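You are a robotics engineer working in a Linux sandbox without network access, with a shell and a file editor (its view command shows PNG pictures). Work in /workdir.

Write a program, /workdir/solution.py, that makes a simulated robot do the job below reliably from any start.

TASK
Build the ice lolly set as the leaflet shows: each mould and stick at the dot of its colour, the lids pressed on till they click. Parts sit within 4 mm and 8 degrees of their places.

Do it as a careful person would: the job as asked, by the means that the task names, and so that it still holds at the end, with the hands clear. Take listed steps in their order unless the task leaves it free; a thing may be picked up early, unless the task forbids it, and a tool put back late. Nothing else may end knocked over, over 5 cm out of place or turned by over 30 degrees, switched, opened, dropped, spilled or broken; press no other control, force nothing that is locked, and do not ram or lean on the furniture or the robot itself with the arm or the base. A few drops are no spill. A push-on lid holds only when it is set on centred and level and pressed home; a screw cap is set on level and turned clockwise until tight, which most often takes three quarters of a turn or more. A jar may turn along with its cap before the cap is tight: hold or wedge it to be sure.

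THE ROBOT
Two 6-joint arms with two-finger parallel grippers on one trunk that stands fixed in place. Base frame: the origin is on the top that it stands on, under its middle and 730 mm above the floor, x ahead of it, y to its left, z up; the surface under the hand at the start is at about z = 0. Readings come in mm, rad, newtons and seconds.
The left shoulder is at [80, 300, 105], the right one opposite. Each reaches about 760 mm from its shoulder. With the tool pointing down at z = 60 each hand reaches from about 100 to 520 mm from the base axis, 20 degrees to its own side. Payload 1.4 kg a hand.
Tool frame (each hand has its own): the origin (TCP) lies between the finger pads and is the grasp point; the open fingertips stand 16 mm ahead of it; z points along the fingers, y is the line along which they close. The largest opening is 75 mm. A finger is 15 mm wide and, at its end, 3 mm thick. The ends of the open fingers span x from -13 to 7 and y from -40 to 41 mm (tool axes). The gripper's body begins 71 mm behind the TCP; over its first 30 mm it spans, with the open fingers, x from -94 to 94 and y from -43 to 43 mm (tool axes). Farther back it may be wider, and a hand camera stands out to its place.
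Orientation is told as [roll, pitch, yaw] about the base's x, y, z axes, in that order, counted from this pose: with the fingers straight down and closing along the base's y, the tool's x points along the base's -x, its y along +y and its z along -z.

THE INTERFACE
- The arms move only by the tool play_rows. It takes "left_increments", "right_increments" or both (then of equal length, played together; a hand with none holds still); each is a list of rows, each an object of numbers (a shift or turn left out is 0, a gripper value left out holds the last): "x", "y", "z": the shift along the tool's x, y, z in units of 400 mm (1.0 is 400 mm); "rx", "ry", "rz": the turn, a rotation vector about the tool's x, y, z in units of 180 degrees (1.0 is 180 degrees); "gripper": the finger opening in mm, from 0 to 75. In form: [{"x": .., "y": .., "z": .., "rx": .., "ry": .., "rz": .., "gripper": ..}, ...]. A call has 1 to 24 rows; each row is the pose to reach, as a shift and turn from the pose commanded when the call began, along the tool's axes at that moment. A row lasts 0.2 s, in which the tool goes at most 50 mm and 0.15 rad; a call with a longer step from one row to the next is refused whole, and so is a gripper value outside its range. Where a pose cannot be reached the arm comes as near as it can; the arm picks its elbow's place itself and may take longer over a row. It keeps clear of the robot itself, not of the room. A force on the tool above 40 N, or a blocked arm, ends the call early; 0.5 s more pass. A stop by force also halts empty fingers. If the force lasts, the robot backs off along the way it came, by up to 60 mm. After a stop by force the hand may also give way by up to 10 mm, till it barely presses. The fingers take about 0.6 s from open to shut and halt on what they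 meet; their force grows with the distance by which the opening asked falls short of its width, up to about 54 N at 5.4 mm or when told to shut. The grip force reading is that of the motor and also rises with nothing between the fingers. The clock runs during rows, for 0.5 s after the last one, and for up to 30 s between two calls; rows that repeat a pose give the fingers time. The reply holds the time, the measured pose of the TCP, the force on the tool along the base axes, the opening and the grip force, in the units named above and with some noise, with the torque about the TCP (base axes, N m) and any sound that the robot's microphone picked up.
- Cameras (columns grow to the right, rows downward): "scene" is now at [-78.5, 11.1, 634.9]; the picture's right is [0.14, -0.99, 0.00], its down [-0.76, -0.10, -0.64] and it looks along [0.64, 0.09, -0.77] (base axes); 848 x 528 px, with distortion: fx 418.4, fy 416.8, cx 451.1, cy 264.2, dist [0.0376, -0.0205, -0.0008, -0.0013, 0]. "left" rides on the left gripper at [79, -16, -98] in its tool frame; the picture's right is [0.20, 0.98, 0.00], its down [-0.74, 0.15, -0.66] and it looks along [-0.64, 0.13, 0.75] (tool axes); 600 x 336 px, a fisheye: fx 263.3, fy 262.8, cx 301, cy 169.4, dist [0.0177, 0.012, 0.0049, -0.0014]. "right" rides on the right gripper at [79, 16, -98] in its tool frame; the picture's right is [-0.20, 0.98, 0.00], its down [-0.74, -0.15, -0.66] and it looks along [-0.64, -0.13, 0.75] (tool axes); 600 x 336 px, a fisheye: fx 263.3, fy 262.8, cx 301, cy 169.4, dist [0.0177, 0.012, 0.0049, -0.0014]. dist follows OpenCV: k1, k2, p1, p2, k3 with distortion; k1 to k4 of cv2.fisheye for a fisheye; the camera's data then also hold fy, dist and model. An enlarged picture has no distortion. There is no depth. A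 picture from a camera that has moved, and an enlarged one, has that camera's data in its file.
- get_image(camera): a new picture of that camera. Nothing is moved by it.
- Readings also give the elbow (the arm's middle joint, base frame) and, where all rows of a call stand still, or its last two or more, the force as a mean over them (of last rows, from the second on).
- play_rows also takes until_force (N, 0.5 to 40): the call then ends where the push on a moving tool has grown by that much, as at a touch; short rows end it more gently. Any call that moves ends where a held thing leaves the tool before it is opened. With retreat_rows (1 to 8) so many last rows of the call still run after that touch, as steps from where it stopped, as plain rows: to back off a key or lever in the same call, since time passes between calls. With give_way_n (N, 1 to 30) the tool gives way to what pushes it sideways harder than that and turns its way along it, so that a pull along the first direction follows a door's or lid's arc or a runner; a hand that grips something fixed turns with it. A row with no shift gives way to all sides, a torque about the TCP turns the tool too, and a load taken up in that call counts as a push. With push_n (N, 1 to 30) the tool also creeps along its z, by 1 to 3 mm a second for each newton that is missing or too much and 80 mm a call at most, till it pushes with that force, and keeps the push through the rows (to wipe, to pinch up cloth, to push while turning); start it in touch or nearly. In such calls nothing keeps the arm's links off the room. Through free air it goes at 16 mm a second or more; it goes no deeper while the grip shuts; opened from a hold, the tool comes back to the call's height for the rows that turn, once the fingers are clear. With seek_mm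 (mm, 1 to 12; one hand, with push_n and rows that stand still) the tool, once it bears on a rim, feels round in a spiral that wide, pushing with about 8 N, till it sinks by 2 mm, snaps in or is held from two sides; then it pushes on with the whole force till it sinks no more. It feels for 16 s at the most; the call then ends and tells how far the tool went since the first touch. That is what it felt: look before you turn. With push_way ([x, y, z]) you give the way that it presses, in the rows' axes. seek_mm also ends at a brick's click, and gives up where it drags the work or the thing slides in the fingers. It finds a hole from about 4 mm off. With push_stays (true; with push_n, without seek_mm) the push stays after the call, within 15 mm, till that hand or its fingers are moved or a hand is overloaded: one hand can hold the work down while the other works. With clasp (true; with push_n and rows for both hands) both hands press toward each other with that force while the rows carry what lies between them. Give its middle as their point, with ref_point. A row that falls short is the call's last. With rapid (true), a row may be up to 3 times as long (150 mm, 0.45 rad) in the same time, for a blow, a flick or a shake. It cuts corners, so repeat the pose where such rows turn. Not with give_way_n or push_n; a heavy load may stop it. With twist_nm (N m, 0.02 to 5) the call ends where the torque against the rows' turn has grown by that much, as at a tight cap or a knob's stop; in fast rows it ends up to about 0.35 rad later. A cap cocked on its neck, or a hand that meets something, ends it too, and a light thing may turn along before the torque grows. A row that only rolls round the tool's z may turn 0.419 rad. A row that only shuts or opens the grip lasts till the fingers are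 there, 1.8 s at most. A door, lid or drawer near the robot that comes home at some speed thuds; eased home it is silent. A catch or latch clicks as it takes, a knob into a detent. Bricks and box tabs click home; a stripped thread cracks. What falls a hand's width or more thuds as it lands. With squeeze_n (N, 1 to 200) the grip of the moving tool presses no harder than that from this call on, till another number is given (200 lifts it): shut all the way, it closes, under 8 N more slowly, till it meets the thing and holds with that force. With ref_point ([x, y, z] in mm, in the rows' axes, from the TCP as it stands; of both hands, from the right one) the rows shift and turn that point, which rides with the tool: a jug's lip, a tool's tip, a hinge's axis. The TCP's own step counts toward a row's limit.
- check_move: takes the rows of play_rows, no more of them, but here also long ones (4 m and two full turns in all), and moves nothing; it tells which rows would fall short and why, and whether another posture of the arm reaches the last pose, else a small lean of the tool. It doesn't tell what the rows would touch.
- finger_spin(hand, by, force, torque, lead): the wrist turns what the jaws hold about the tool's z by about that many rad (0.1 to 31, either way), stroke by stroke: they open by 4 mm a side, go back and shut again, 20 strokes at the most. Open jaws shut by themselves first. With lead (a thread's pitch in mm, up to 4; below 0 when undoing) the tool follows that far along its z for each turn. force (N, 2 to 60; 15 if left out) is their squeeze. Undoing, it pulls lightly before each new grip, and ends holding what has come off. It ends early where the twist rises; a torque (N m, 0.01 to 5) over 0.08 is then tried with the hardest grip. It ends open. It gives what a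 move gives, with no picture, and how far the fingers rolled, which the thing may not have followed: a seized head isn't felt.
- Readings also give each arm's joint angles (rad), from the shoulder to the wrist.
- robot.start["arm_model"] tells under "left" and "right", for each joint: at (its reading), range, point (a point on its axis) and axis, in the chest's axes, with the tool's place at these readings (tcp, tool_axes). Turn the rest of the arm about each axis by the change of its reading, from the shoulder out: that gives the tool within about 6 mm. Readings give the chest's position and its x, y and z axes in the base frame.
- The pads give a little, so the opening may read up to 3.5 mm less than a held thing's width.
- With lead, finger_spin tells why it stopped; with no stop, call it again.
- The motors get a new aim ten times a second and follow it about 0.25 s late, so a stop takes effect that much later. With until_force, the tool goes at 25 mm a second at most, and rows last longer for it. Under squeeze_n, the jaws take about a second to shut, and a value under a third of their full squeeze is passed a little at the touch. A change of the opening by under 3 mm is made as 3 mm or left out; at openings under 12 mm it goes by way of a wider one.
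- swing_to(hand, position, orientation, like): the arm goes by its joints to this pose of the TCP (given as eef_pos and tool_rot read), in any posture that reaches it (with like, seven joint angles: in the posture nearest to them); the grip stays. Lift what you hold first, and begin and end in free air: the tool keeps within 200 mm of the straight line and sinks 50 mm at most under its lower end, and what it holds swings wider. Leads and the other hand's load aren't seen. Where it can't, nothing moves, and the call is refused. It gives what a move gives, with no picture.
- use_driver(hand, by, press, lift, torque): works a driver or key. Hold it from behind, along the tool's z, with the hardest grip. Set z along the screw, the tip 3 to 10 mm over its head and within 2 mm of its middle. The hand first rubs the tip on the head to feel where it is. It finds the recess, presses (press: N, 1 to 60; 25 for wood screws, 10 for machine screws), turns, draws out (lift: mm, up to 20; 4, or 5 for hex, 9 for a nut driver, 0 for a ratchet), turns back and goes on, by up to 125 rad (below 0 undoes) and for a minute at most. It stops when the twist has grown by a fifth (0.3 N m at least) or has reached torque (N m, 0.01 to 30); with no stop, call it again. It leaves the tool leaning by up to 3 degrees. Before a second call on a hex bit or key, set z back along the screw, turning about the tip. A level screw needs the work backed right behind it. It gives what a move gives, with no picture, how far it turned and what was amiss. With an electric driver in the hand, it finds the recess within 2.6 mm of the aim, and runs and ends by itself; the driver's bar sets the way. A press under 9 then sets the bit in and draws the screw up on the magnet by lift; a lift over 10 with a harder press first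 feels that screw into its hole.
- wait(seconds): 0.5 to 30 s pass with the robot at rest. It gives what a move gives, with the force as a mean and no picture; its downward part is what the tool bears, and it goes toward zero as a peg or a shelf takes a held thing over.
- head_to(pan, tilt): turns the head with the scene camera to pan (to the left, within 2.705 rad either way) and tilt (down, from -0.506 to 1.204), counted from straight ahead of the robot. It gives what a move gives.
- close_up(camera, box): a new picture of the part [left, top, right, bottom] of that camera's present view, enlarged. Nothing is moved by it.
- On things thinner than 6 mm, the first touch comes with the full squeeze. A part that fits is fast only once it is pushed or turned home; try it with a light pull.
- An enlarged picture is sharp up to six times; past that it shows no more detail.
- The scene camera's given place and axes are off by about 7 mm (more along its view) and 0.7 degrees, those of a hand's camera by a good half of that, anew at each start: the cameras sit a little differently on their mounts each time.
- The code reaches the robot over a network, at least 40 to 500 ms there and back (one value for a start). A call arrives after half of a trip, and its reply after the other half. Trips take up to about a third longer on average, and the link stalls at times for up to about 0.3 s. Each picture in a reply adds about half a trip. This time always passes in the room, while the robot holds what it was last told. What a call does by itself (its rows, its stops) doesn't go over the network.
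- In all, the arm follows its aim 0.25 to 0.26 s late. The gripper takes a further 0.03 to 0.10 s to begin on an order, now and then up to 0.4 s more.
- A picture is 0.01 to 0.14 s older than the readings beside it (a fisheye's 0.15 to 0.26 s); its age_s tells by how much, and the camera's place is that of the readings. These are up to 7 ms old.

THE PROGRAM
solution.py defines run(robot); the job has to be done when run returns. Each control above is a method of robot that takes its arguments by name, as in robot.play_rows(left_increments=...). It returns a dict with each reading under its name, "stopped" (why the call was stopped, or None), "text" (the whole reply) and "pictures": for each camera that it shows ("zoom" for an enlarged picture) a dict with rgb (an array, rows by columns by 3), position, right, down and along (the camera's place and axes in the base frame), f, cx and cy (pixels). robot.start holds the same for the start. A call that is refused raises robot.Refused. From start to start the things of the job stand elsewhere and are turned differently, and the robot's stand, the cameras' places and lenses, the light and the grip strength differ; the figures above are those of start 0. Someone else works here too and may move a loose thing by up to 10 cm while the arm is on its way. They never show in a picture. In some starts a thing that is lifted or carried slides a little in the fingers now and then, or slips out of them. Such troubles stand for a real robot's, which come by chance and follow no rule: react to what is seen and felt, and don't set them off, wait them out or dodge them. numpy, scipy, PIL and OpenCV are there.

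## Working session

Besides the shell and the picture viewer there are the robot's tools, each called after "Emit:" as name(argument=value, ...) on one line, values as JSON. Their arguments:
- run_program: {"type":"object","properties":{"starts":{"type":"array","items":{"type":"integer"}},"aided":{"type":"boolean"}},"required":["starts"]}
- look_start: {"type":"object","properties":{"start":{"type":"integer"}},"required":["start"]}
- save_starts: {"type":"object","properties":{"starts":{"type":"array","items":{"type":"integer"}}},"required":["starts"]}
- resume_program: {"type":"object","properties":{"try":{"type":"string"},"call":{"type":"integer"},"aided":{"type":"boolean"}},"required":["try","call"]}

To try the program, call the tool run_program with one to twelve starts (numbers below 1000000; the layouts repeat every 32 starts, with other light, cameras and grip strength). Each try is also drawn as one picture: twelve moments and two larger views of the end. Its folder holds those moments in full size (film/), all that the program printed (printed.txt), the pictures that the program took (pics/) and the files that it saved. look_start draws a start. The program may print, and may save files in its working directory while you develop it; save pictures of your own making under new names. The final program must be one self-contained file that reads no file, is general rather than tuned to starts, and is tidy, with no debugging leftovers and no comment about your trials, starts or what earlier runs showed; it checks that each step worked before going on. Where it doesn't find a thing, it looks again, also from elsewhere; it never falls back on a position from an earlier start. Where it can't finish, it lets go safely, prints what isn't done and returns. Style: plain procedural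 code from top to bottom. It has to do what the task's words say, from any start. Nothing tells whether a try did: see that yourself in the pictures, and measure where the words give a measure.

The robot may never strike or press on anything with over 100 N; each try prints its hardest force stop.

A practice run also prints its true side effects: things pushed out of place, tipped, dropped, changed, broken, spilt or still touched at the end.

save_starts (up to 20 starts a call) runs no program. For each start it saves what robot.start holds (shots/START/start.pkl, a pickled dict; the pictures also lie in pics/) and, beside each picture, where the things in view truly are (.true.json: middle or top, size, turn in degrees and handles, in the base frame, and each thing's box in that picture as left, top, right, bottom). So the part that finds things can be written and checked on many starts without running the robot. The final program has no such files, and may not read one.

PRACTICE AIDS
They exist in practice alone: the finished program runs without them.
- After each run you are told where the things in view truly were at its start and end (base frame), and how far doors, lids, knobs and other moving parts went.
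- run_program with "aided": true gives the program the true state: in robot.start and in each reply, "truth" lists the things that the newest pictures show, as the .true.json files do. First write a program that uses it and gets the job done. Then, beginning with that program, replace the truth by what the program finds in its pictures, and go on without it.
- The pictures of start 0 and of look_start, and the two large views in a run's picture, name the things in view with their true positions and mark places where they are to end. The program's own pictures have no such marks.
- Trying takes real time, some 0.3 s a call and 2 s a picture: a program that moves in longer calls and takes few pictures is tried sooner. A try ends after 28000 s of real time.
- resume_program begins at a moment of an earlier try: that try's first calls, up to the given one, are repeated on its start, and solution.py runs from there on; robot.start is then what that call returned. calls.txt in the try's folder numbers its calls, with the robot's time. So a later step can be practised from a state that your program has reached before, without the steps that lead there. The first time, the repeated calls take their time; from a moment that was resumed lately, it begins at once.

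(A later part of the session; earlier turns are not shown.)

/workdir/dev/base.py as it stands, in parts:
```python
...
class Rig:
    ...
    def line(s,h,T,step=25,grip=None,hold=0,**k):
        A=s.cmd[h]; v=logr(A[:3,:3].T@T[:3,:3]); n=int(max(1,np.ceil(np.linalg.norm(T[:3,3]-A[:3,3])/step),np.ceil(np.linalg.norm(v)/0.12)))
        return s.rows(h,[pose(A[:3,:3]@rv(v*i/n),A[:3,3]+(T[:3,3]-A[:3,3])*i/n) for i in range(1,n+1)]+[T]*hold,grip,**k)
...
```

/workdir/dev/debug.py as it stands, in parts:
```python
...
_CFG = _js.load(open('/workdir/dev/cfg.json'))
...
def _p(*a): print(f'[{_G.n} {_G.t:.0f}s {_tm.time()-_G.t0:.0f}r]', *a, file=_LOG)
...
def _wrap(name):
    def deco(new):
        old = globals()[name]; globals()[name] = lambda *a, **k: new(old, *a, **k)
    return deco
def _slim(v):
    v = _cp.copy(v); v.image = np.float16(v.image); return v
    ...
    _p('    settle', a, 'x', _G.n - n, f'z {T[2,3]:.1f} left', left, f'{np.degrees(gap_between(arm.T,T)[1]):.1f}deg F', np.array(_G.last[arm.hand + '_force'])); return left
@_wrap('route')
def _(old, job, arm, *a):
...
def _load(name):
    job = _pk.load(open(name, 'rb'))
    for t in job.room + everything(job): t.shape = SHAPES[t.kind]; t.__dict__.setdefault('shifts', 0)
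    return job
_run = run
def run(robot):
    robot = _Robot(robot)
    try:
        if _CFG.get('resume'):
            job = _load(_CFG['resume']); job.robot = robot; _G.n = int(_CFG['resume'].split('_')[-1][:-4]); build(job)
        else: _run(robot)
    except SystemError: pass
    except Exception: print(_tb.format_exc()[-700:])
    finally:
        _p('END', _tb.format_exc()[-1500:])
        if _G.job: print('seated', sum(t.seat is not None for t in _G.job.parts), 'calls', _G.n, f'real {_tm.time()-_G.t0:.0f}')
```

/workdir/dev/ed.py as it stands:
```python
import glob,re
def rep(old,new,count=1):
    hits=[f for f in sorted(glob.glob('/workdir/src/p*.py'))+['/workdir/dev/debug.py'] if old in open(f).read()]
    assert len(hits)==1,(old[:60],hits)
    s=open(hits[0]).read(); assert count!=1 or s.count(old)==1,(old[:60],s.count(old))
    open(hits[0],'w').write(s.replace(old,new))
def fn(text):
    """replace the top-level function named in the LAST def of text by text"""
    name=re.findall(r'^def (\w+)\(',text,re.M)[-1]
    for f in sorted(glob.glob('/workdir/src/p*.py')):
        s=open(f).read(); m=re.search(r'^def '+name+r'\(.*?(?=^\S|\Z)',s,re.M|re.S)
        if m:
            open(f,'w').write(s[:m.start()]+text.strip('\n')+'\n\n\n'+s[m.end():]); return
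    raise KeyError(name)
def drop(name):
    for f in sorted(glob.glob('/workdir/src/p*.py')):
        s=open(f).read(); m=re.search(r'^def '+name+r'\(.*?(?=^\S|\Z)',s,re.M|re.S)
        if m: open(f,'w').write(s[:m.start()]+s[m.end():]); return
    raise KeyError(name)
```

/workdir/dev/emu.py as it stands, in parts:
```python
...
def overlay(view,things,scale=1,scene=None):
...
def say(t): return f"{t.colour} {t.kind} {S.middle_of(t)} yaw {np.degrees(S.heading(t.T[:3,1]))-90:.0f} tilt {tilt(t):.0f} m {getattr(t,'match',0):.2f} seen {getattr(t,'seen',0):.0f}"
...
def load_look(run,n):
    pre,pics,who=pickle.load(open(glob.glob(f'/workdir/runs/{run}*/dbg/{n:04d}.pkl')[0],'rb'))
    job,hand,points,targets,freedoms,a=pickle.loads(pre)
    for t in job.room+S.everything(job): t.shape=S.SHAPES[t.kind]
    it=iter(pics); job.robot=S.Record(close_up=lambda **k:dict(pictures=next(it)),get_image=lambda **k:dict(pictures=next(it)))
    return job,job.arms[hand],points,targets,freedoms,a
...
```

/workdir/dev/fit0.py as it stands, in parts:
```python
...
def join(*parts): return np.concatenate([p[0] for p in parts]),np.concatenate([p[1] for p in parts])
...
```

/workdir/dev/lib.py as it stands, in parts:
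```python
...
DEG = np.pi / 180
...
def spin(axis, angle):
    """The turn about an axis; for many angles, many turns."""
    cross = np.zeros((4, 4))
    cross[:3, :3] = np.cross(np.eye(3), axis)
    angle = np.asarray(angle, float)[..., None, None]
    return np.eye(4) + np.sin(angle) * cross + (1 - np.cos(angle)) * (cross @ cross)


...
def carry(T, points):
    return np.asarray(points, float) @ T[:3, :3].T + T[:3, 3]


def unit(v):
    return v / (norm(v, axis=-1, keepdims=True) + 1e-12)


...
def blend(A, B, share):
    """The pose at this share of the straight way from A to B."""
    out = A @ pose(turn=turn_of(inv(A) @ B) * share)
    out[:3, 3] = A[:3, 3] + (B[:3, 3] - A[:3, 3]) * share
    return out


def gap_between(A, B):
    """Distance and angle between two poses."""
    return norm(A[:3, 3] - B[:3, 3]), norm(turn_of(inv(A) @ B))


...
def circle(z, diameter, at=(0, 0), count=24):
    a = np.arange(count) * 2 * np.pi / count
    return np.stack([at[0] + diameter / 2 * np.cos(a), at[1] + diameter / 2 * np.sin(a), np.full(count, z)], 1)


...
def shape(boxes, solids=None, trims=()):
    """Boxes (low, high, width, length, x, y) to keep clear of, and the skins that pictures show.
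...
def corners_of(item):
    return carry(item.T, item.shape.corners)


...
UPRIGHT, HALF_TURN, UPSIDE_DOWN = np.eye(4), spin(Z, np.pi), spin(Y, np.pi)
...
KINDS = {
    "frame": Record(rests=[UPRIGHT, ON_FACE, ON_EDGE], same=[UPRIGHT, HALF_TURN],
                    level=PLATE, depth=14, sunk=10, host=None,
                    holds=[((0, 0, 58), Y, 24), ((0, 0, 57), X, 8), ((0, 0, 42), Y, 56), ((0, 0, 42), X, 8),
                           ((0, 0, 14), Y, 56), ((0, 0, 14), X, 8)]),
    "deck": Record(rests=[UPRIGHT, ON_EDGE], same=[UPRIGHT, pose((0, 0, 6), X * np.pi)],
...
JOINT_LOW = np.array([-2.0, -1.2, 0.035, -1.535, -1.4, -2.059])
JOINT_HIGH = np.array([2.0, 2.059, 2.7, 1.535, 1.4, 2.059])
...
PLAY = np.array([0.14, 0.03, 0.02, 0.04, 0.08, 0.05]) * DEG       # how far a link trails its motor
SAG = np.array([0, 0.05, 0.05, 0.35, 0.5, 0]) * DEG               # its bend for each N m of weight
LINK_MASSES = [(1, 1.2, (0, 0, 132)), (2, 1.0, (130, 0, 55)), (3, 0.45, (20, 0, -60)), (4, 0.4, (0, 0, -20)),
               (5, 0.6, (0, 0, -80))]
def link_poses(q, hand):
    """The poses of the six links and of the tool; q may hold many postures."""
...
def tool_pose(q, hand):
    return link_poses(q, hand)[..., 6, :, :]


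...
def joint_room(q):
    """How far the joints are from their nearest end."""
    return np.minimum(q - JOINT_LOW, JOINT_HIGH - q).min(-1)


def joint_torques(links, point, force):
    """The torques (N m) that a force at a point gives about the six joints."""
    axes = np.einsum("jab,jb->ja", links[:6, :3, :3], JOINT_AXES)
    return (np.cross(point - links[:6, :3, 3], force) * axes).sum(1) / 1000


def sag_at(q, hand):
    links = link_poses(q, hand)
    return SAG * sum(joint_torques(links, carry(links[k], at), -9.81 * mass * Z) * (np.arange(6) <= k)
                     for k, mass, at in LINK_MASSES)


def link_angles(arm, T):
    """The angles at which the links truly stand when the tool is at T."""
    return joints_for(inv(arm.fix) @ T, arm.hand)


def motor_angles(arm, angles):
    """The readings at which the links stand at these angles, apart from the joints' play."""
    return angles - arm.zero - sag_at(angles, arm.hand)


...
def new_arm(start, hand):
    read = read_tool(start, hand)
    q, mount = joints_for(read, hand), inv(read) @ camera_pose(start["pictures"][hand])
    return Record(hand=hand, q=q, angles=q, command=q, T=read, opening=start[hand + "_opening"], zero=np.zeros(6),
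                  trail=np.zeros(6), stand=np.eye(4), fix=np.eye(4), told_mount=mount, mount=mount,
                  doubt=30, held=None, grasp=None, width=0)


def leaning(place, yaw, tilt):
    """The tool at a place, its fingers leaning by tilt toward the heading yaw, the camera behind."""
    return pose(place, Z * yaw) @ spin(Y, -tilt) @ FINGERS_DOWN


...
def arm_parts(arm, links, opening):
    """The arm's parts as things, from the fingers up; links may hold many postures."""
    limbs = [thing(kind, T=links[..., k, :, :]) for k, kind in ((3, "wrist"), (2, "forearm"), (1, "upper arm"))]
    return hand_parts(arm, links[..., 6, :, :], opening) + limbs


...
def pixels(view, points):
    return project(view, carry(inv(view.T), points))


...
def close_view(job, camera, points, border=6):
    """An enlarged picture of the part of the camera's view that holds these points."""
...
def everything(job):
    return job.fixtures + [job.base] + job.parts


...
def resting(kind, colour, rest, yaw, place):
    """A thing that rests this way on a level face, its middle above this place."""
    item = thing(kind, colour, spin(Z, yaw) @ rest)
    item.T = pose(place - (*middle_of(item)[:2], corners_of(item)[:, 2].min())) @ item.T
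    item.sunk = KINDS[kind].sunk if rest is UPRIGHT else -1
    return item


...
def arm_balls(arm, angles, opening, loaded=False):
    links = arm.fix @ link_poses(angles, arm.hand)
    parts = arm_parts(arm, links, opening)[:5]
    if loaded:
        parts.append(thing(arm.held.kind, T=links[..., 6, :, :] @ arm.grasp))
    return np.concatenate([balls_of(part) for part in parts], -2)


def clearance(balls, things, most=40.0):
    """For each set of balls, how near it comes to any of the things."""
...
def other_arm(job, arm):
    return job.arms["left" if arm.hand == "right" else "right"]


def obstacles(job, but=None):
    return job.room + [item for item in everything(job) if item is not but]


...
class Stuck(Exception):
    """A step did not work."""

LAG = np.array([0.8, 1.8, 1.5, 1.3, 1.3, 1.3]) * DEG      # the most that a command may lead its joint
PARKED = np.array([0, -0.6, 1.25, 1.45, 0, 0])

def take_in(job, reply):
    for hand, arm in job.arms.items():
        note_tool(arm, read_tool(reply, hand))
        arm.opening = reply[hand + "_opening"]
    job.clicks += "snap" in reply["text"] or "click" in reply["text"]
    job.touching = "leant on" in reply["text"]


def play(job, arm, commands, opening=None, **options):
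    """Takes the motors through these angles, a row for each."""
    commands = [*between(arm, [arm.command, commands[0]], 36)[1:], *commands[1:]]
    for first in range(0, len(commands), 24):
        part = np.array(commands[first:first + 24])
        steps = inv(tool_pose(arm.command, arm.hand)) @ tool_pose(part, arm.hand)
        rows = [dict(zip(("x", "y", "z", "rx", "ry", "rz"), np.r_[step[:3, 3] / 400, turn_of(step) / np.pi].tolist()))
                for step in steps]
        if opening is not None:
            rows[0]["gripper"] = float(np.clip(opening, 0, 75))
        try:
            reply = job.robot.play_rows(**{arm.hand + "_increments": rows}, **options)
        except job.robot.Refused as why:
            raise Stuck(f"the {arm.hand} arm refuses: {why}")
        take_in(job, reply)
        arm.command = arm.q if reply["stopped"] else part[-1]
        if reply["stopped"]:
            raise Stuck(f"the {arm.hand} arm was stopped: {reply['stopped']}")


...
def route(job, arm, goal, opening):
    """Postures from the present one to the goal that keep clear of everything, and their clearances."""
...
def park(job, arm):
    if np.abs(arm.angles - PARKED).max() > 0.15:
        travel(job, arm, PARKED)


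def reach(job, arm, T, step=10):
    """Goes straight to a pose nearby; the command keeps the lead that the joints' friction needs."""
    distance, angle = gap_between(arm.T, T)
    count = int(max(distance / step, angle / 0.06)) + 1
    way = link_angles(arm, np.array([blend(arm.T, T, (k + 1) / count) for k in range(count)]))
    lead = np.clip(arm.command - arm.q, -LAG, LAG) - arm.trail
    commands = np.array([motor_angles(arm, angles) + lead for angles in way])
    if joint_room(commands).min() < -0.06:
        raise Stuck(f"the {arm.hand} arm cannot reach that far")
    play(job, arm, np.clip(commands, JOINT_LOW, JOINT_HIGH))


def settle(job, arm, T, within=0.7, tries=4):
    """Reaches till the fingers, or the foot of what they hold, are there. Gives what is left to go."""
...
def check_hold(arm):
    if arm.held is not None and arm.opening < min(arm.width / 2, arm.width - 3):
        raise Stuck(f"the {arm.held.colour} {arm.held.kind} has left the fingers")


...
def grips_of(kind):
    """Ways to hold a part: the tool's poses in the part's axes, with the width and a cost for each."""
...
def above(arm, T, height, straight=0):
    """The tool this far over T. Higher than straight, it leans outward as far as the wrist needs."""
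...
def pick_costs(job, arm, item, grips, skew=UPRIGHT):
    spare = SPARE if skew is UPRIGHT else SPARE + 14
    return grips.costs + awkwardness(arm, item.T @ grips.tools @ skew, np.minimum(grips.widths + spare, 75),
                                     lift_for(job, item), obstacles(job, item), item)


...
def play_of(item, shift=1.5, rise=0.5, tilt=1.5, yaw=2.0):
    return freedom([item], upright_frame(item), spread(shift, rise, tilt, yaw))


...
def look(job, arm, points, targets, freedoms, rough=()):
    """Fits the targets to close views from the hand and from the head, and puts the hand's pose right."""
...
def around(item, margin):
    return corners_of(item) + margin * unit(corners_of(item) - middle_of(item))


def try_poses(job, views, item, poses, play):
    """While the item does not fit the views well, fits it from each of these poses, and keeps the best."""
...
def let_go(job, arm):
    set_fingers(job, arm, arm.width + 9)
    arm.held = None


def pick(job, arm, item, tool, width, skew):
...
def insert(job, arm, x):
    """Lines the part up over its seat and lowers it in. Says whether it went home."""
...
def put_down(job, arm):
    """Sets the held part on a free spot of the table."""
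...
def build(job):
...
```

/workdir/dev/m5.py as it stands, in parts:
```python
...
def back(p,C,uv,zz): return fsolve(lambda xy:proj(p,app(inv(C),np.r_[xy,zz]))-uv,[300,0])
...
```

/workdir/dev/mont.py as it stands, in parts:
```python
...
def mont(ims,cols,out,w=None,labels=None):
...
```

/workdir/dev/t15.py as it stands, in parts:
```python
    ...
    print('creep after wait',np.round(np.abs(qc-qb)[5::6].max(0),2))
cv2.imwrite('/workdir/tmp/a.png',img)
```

Emit:
run_program(starts=[3])

```text
start 3: the program ran to its end; ended at 289 s after 246 calls; force stops 0; side effects: none; picture: runs/026_start3/film.png
truly, at the start (base frame, mm): lolly stand base middle [373.0, -4.0, 13.0], turned -93.0 degrees; end frame middle [371.0, -357.0, 43.0], turned -18.0 degrees; end frame middle [433.0, -377.0, 43.0], turned -18.0 degrees; mould deck middle [372.0, -256.0, 24.0], turned -18.0 degrees; lolly mould middle [390.0, 368.0, 47.0], turned 0.0 degrees; lolly stick middle [443.0, 294.0, 58.0], turned 0.0 degrees; lolly mould middle [593.0, 366.0, 38.0], turned -46.0 degrees; lolly stick middle [337.0, 294.0, 58.0], turned 0.0 degrees; lolly mould middle [355.0, 467.0, 38.0], turned -18.0 degrees; lolly stick middle [499.0, 294.0, 58.0], turned 0.0 degrees; lolly mould middle [444.0, 368.0, 47.0], turned 0.0 degrees; lolly stick middle [391.0, 294.0, 58.0], turned 0.0 degrees; lolly mould middle [289.0, 431.0, 38.0], turned -36.0 degrees; lolly stick middle [283.0, 294.0, 58.0], turned 0.0 degrees; lolly filler middle [653.0, -282.0, 32.0], turned -179.0 degrees; drip lid middle [336.0, 216.0, 17.0], turned 0.0 degrees
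truly, at the end (base frame, mm): lolly stand base middle [373.0, -4.0, 13.0], turned -93.0 degrees; end frame middle [371.0, -357.0, 43.0], turned -18.0 degrees; end frame middle [433.0, -377.0, 43.0], turned -18.0 degrees; mould deck middle [372.0, -256.0, 24.0], turned -18.0 degrees; lolly mould middle [390.0, 368.0, 47.0], turned 0.0 degrees; lolly stick middle [443.0, 294.0, 58.0], turned 0.0 degrees; lolly mould middle [593.0, 366.0, 38.0], turned -46.0 degrees; lolly stick middle [337.0, 294.0, 58.0], turned 0.0 degrees; lolly mould middle [355.0, 467.0, 38.0], turned -18.0 degrees; lolly stick middle [499.0, 294.0, 58.0], turned 0.0 degrees; lolly mould middle [444.0, 368.0, 47.0], turned 0.0 degrees; lolly stick middle [391.0, 294.0, 58.0], turned 0.0 degrees; lolly mould middle [289.0, 431.0, 38.0], turned -36.0 degrees; lolly stick middle [283.0, 294.0, 58.0], turned 0.0 degrees; lolly filler middle [653.0, -282.0, 32.0], turned -179.0 degrees; drip lid middle [336.0, 216.0, 17.0], turned 0.0 degrees
```

```bash
cd /workdir/dev; cat > t16.py <<'EOF'
from emu import *
from scipy.optimize import least_squares
np.set_printoptions(precision=2)
def model(p,x):
    b,f,k=p; e=x-b; return e-(1-k)*np.clip(e,-f,f)
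W=300;H=260; img=np.full((4*H,6*W,3),255,np.uint8); r=0
for hand in('left','right'):
  for g in (0,1):
    L=[l for l in pickle.load(open(f'/workdir/runs/026_start3/fric.pkl','rb')) if l[0]==hand][60*g:60*g+60]
    c0,qa,c1,qb,jj=[np.degrees([l[i] for l in L]) for i in range(1,6)]
    out=[]
    for j in range(6):
        x=c1[:,j]-qa[:,j]; y=qb[:,j]-qa[:,j]
        res=least_squares(lambda p:model(p,x)-y,[0,.5,.2]); out.append(f'b{res.x[0]:.2f} f{res.x[1]:.2f} k{res.x[2]:.2f} e{res.fun.std():.2f}')
        o=np.array([j*W+W//2,r*H+H//2]); cv2.line(img,(o[0]-140,o[1]),(o[0]+140,o[1]),(200,200,200)); cv2.line(img,(o[0],o[1]-120),(o[0],o[1]+120),(200,200,200))
        for yy in(-1,1): cv2.line(img,(o[0]-140,o[1]+80*yy),(o[0]+140,o[1]+80*yy),(230,230,230))
        for k in range(len(L)):
            p=o+np.array([(qb[k,j]-qa[k,j])*60,-(c1[k,j]-qb[k,j])*80]); cv2.circle(img,tuple(np.int32(p)),2,[(0,0,255),(255,0,0)][k//30],-1)
        cv2.putText(img,f'{hand} {g} j{j}',(j*W+5,r*H+15),0,.45,(0,0,0))
    r+=1
    print(hand,g,' | '.join(out)); print('    ik vs joints sd',np.minimum((qb-jj).std(0),(qb+jj).std(0)))
cv2.imwrite('/workdir/tmp/a.png',img)
EOF
python3 t16.py
```

```text
left 0 b-0.05 f0.51 k0.51 e0.08 | b-0.17 f1.03 k0.19 e0.17 | b-0.03 f0.98 k0.50 e0.23 | b-0.03 f1.20 k0.48 e0.17 | b0.05 f0.68 k0.37 e0.15 | b-0.01 f0.62 k0.36 e0.13
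    ik vs joints sd [0.04 0.05 0.09 0.07 0.05 0.05]
left 1 b-0.06 f0.54 k0.56 e0.11 | b-0.19 f0.66 k0.27 e0.13 | b-0.01 f0.66 k0.22 e0.14 | b-0.07 f0.91 k0.34 e0.12 | b0.06 f0.91 k0.53 e0.18 | b-0.04 f0.76 k0.49 e0.13
    ik vs joints sd [0.04 0.05 0.06 0.05 0.05 0.05]
right 0 b-0.09 f0.28 k0.07 e0.08 | b-0.17 f0.89 k0.14 e0.11 | b-0.12 f0.98 k0.43 e0.19 | b0.11 f0.48 k0.19 e0.15 | b0.10 f0.76 k0.20 e0.16 | b0.12 f0.52 k0.40 e0.11
    ik vs joints sd [0.04 0.05 0.07 0.06 0.05 0.05]
right 1 b-0.07 f0.59 k0.55 e0.11 | b0.01 f0.56 k0.06 e0.12 | b-0.09 f0.73 k0.23 e0.14 | b-0.06 f0.65 k0.27 e0.13 | b0.10 f0.92 k0.32 e0.15 | b0.07 f0.57 k0.40 e0.11
    ik vs joints sd [0.05 0.05 0.06 0.06 0.06 0.06]
```

View /workdir/tmp/a.png

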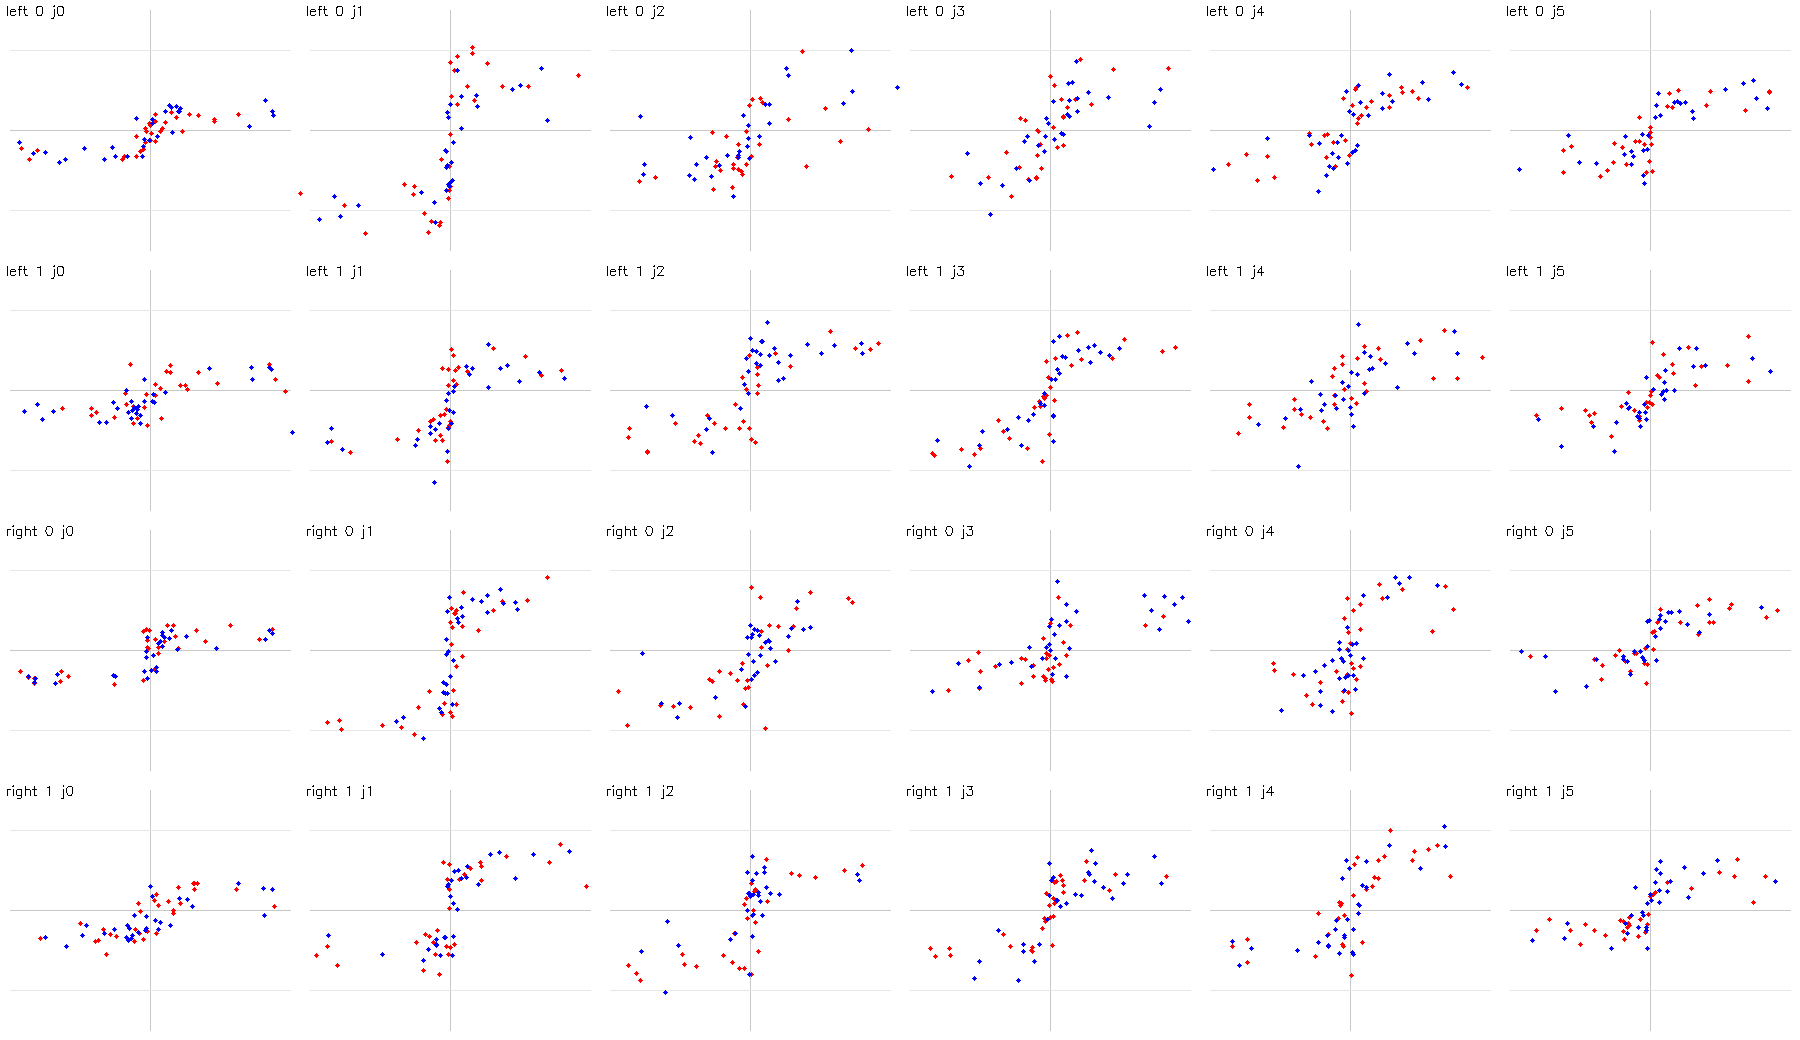

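```bash
cd /workdir/dev; cat > t16.py <<'EOF'
from emu import *
from scipy.optimize import least_squares
np.set_printoptions(precision=2)
def lead(p,l0,y):
    b,F,x0=p; s=np.sign(y); return b+s*F+(l0-b-s*F)*np.exp(-np.abs(y)/x0)
def fwd(p,l0,x):
    lo,hi=np.full(len(x),-5.),np.full(len(x),5.)
    for _ in range(30):
        m=(lo+hi)/2; g=m+lead(p,l0,m)>x; hi=np.where(g,m,hi); lo=np.where(g,lo,m)
    return m
for hand in('left','right'):
  for g in (0,1):
    L=[l for l in pickle.load(open(f'/workdir/runs/026_start3/fric.pkl','rb')) if l[0]==hand][60*g:60*g+60]
    c0,qa,c1,qb,jj=[np.degrees([l[i] for l in L]) for i in range(1,6)]
    out=[];P=[];P2=[]
    q=np.radians(c1[0]); tq=np.abs(S.sag_at(q,hand)[1:5]/S.SAG[1:5])
    for j in range(6):
        x=c1[:,j]-qa[:,j]; y=qb[:,j]-qa[:,j]; l0=c0[:,j]-qa[:,j]
        res=least_squares(lambda p:fwd(p,l0,x)-y,[0,.5,.2],diff_step=1e-2,bounds=([-1,.05,.02],[1,2,2])); out.append(f'b{res.x[0]:.2f} F{res.x[1]:.2f} x{res.x[2]:.2f} e{res.fun.std():.2f}')
        P.append(qa[:,j]+fwd(res.x,l0,x)); P2.append(qa[:,j]+fwd([0,[.28,.65,.55,.55,.58,.42][j],[.15,.08,.15,.15,.15,.15][j]],l0,x))
    err=lambda Q:(S.tool_pose(np.radians(Q),hand)[:,:3,3]-S.tool_pose(np.radians(qb),hand)[:,:3,3]).std(0)
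    print(hand,g,tq,' | '.join(out)); print('    mm error: now',err(qa+c1-c0),'fitted',err(np.array(P).T),'fixed',err(np.array(P2).T))
EOF
python3 t16.py
```

```text
left 0 [8.23 5.64 0.75 0.06] b-0.05 F0.25 x0.14 e0.08 | b-0.17 F0.83 x0.04 e0.18 | b-0.02 F0.46 x0.15 e0.25 | b-0.05 F0.55 x0.12 e0.21 | b0.06 F0.43 x0.16 e0.15 | b0.00 F0.38 x0.04 e0.13
    mm error: now [2.26 1.93 6.66] fitted [0.72 0.6  1.32] fixed [0.74 0.59 1.58]
left 1 [4.22 5.66 0.83 0.02] b-0.05 F0.22 x0.10 e0.11 | b-0.18 F0.47 x0.04 e0.14 | b-0.01 F0.52 x0.09 e0.14 | b-0.08 F0.60 x0.14 e0.13 | b0.06 F0.40 x0.17 e0.19 | b-0.01 F0.37 x0.17 e0.15
    mm error: now [2.1  1.59 3.62] fitted [0.57 0.55 0.86] fixed [0.62 0.74 1.2 ]
right 0 [8.02 5.65 0.78 0.05] b-0.09 F0.26 x0.08 e0.07 | b-0.16 F0.76 x0.08 e0.11 | b-0.10 F0.53 x0.13 e0.20 | b0.12 F0.40 x0.10 e0.15 | b0.11 F0.60 x0.08 e0.16 | b0.13 F0.30 x0.04 e0.12
    mm error: now [2.1  2.35 4.47] fitted [0.64 0.63 0.92] fixed [0.68 0.7  1.13]
right 1 [3.81 5.65 0.95 0.01] b-0.07 F0.24 x0.08 e0.11 | b0.01 F0.53 x0.02 e0.12 | b-0.11 F0.55 x0.04 e0.15 | b-0.07 F0.47 x0.08 e0.14 | b0.10 F0.60 x0.14 e0.16 | b0.08 F0.34 x0.05 e0.13
    mm error: now [2.18 1.88 3.54] fitted [0.5  0.52 0.83] fixed [0.61 0.59 1.  ]
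```

```bash
cd /workdir/dev; cat > t17.py <<'EOF'
from emu import *
ims=[]
for n in (831,875,889):
    job,arm,points,targets,freedoms,a=load_look('024',n)
    views=S.look(job,arm,points,targets,freedoms,*a)
    S.try_poses(job,views,targets[0],[targets[0].T],lambda:S.play_of(targets[0],4,2,3,12))
    print(say(targets[0]))
    for v in views:
        uv=S.pixels(v,S.corners_of(targets[0])); c=uv.mean(0); h=int(np.ptp(uv,axis=0).max()*.6)
        o=overlay(v,targets,2,S.everything(job)); o=cv2.copyMakeBorder(o,800,800,800,800,0)
        x,y=np.int32(2*c+800); ims.append(cv2.resize(o[y-2*h:y+2*h,x-2*h:x+2*h],(630,630)))
mont.mont(ims[::2]+ims[1::2],3,'/workdir/tmp/a.png',630)
EOF
python3 t17.py
```

```text
purple stick [232.5 341.1  58.8] yaw -187 tilt 2 m 0.90 seen 212
purple stick [175.8 260.5 118.8] yaw 18 tilt 3 m 0.82 seen 220
purple stick [199.9  76.8  49.3] yaw -13 tilt 2 m 0.84 seen 312
```

View /workdir/tmp/a.png

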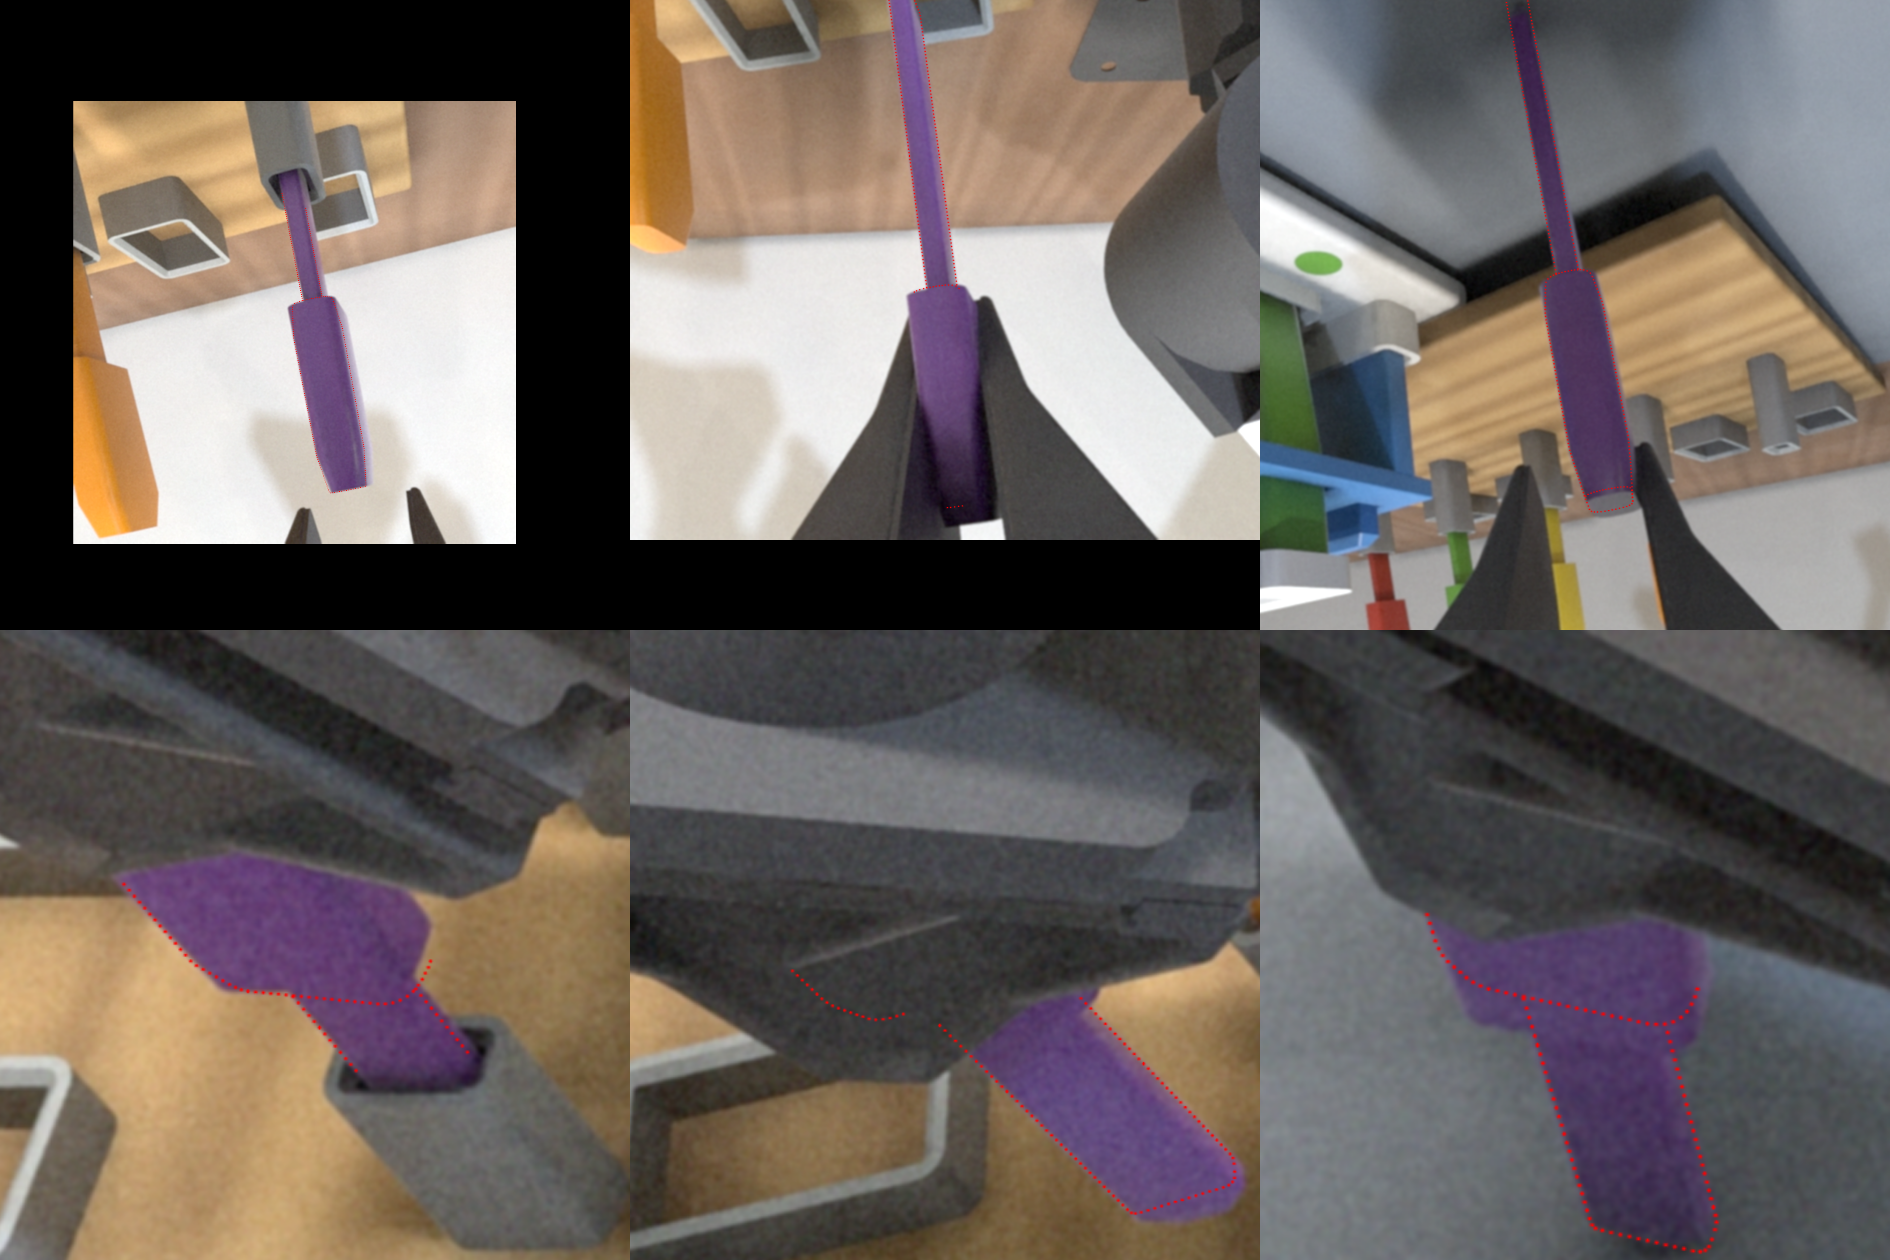

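```bash
cd /workdir/dev; cat > /tmp/e.py <<'EOF'
from ed import *
fn('''
def weight_torques(q, hand):
    links = link_poses(q, hand)
    return sum(joint_torques(links, carry(links[k], at), -9.81 * mass * Z) * (np.arange(6) <= k)
               for k, mass, at in LINK_MASSES)


def sag_at(q, hand):
    return SAG * weight_torques(q, hand)
''')
rep('''LINK_MASSES = [''','''FRICTION = np.array([0.25, 0.2, 0.15, 0.44, 0.5, 0.36]) * DEG     # how far a motor trails its command,
DRAG = np.array([0, 0.072, 0.068, 0.1, 0.1, 0]) * DEG             # and how much farther for each N m of weight
LINK_MASSES = [''')
rep('''LAG = np.array([0.8, 1.8, 1.5, 1.3, 1.3, 1.3]) * DEG      # the most that a command may lead its joint
''','')
rep("trail=np.zeros(6), stand=","trail=np.zeros(6), bias=np.zeros(6), stand=")
rep('''        arm.command = arm.q if reply["stopped"] else part[-1]
''','''        arm.command = arm.q if reply["stopped"] or f"row {len(rows)}:" in reply["text"] else part[-1]
''')
fn('''
def drive(job, arm, way, opening=None):
    """Takes the links through these postures. Each command leads its joint by what the friction will keep back."""
    lead, commands = arm.command - motor_angles(arm, arm.angles), []
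    for before, angles in zip([arm.angles, *way], way):
        friction = FRICTION + PLAY + DRAG * np.abs(weight_torques(angles, arm.hand))
        full = arm.bias + np.sign(angles - before) * friction
        lead = full + (lead - full) * np.exp(-np.abs(angles - before) / (0.13 * DEG))
        commands.append(motor_angles(arm, angles) + lead)
    if joint_room(np.array(commands)).min() < -0.06:
        raise Stuck(f"the {arm.hand} arm cannot reach that far")
    play(job, arm, np.clip(commands, JOINT_LOW + 0.005, JOINT_HIGH - 0.005), opening)
    if np.abs(way[-1] - arm.angles).max() < 0.7 * DEG:
        arm.bias = np.clip(arm.bias + 0.3 * (way[-1] - arm.angles), -0.5 * DEG, 0.5 * DEG)


def travel(job, arm, goal, opening=None):
    """Goes to a posture through free air, slowly where it comes near to things."""
    arm.fix = arm.stand
    way, gaps = route(job, arm, goal, max(arm.opening, opening or 0))
    kept = [k for k in range(1, len(way)) if k % 3 == 0 or gaps[max(k - 2, 0):k + 3].min() < 25 or k >= len(way) - 2]
    drive(job, arm, way[kept], opening)
    check_hold(arm)
''')
fn('''
def reach(job, arm, T, step=10):
    """Goes straight to a pose nearby."""
    distance, angle = gap_between(arm.T, T)
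    count = int(max(distance / step, angle / 0.06)) + 1
    drive(job, arm, link_angles(arm, np.array([blend(arm.T, T, (k + 1) / count) for k in range(count)])))
''')
rep("""t.__dict__.setdefault('shifts', 0)
""","""t.__dict__.setdefault('shifts', 0)
    for a in job.arms.values(): a.__dict__.setdefault('bias', np.zeros(6))
""")
rep("@_wrap('route')","""@_wrap('reach')
def _(old, job, arm, T, *a):
    P = arm.T[:3, 3]; old(job, arm, T, *a)
    if _CFG.get('reach'): _p('      reach', T[:3, 3] - P, 'err', T[:3, 3] - arm.T[:3, 3], f'{np.degrees(gap_between(arm.T,T)[1]):.1f}deg bias', np.round(np.degrees(arm.bias) * 100))
@_wrap('route')""")
rep("""_G.n = int(_CFG['resume'].split('_')[-1][:-4]); build(job)""","""_G.n = int(_CFG['resume'].split('_')[-1][:-4])
            if _CFG.get('exp'): exec(open(_CFG['exp']).read(), globals()); experiment(job)
            else: build(job)""")
EOF
python3 - <<'EOF'
import sys; sys.path.insert(0,'/workdir/dev'); exec(open('/tmp/e.py').read())
EOF
cat > x1.py <<'EOF'
def experiment(job):
    rng = np.random.default_rng(2); out = []
    for kind, colour, hand, which in (('stick', 'yellow', 'left', 24), ('lid', 'white', 'left', 48), ('filler', 'pink', 'right', 38)):
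        arm = job.arms[hand]; oth = other_arm(job, arm)
        item = [t for t in job.parts if (t.kind, t.colour) == (kind, colour)][0]
        g = grips_of(kind); c = pick_costs(job, arm, item, g) + 5 * (g.widths != which) + 3 * (np.arccos(-g.tools[:, 2, 2]) - .3) ** 2
        k = c.argmin(); T0 = item.T
        pick(job, arm, item, g.tools[k], g.widths[k], UPRIGHT); Tp = arm.T
        # show it to the other hand's camera from several sides
        for want in (X, Y, -X, unit(X + Y), unit(X - Z), unit(Y - Z), -Z):
            n = 60000
            poses = spin(Z, rng.uniform(-3.2, 3.2, n)) @ spin(Y, np.arccos(rng.uniform(-1, 1, n))) @ spin(Z, rng.uniform(-3.2, 3.2, n))
            mid = rng.uniform((280, -60, 200), (420, 60, 300), (n, 3)); poses[:, :3, 3] = mid - poses[:, :3, :3] @ item.shape.middle
            a1 = link_angles(arm, poses @ inv(arm.grasp))
            z = -(poses[:, :3, :3] @ want); x = unit(np.cross(z, rng.normal(size=(n, 3)))); cam = np.tile(np.eye(4), (n, 1, 1))
            cam[:, :3, :3] = np.stack([x, np.cross(z, x), z], 2); cam[:, :3, 3] = mid - z * 175
            cam = cam @ spin(X, -0.25)
            a2 = link_angles(oth, cam @ inv(oth.mount))
            ok = np.flatnonzero((joint_room(a1) > .15) & (joint_room(a2) > .15))
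            for i in ok[:200]:
                b1, b2 = arm_balls(arm, a1[i], arm.opening, True), arm_balls(oth, a2[i], 75)
                if min(clearance(b1, obstacles(job, item)), clearance(b2, obstacles(job, item)), clearance(b1, arm_parts(oth, oth.fix @ link_poses(a2[i], oth.hand), 75))) > 25: break
            else:
                _p('no pose', kind, want); continue
            try:
                park(job, oth); travel(job, arm, a1[i]); travel(job, oth, a2[i], 75); take_in(job, job.robot.wait(seconds=.5))
            except Stuck as e: _p(e); continue
            views = [close_view(job, c, around(item, 10)) for c in (oth.hand, arm.hand, 'scene')]
            out.append((kind, colour, want, item.T, [_slim(v) for v in views])); _pk.dump(out, open('views.pkl', 'wb'))
        park(job, oth)
        if kind == 'stick':
            T = resting(kind, colour, KINDS[kind].rests[1], 0, np.array([200, 100, 0])).T
            try: put_down(job, arm)
            except Exception as e: _p('put', e); travel(job, arm, link_angles(arm, leaning((200, 120, 130), -1, .3))); let_go(job, arm)
        else:
            travel(job, arm, link_angles(arm, Tp)); settle(job, arm, T0 @ inv(arm.grasp)); let_go(job, arm); reach(job, arm, above(arm, arm.T, 45))
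        park(job, arm)
EOF
ls ../runs/015_start0/*.pkl;
```

```text
../runs/015_start0/job_106.pkl
../runs/015_start0/job_145.pkl
../runs/015_start0/job_180.pkl
../runs/015_start0/job_219.pkl
../runs/015_start0/job_86.pkl
```

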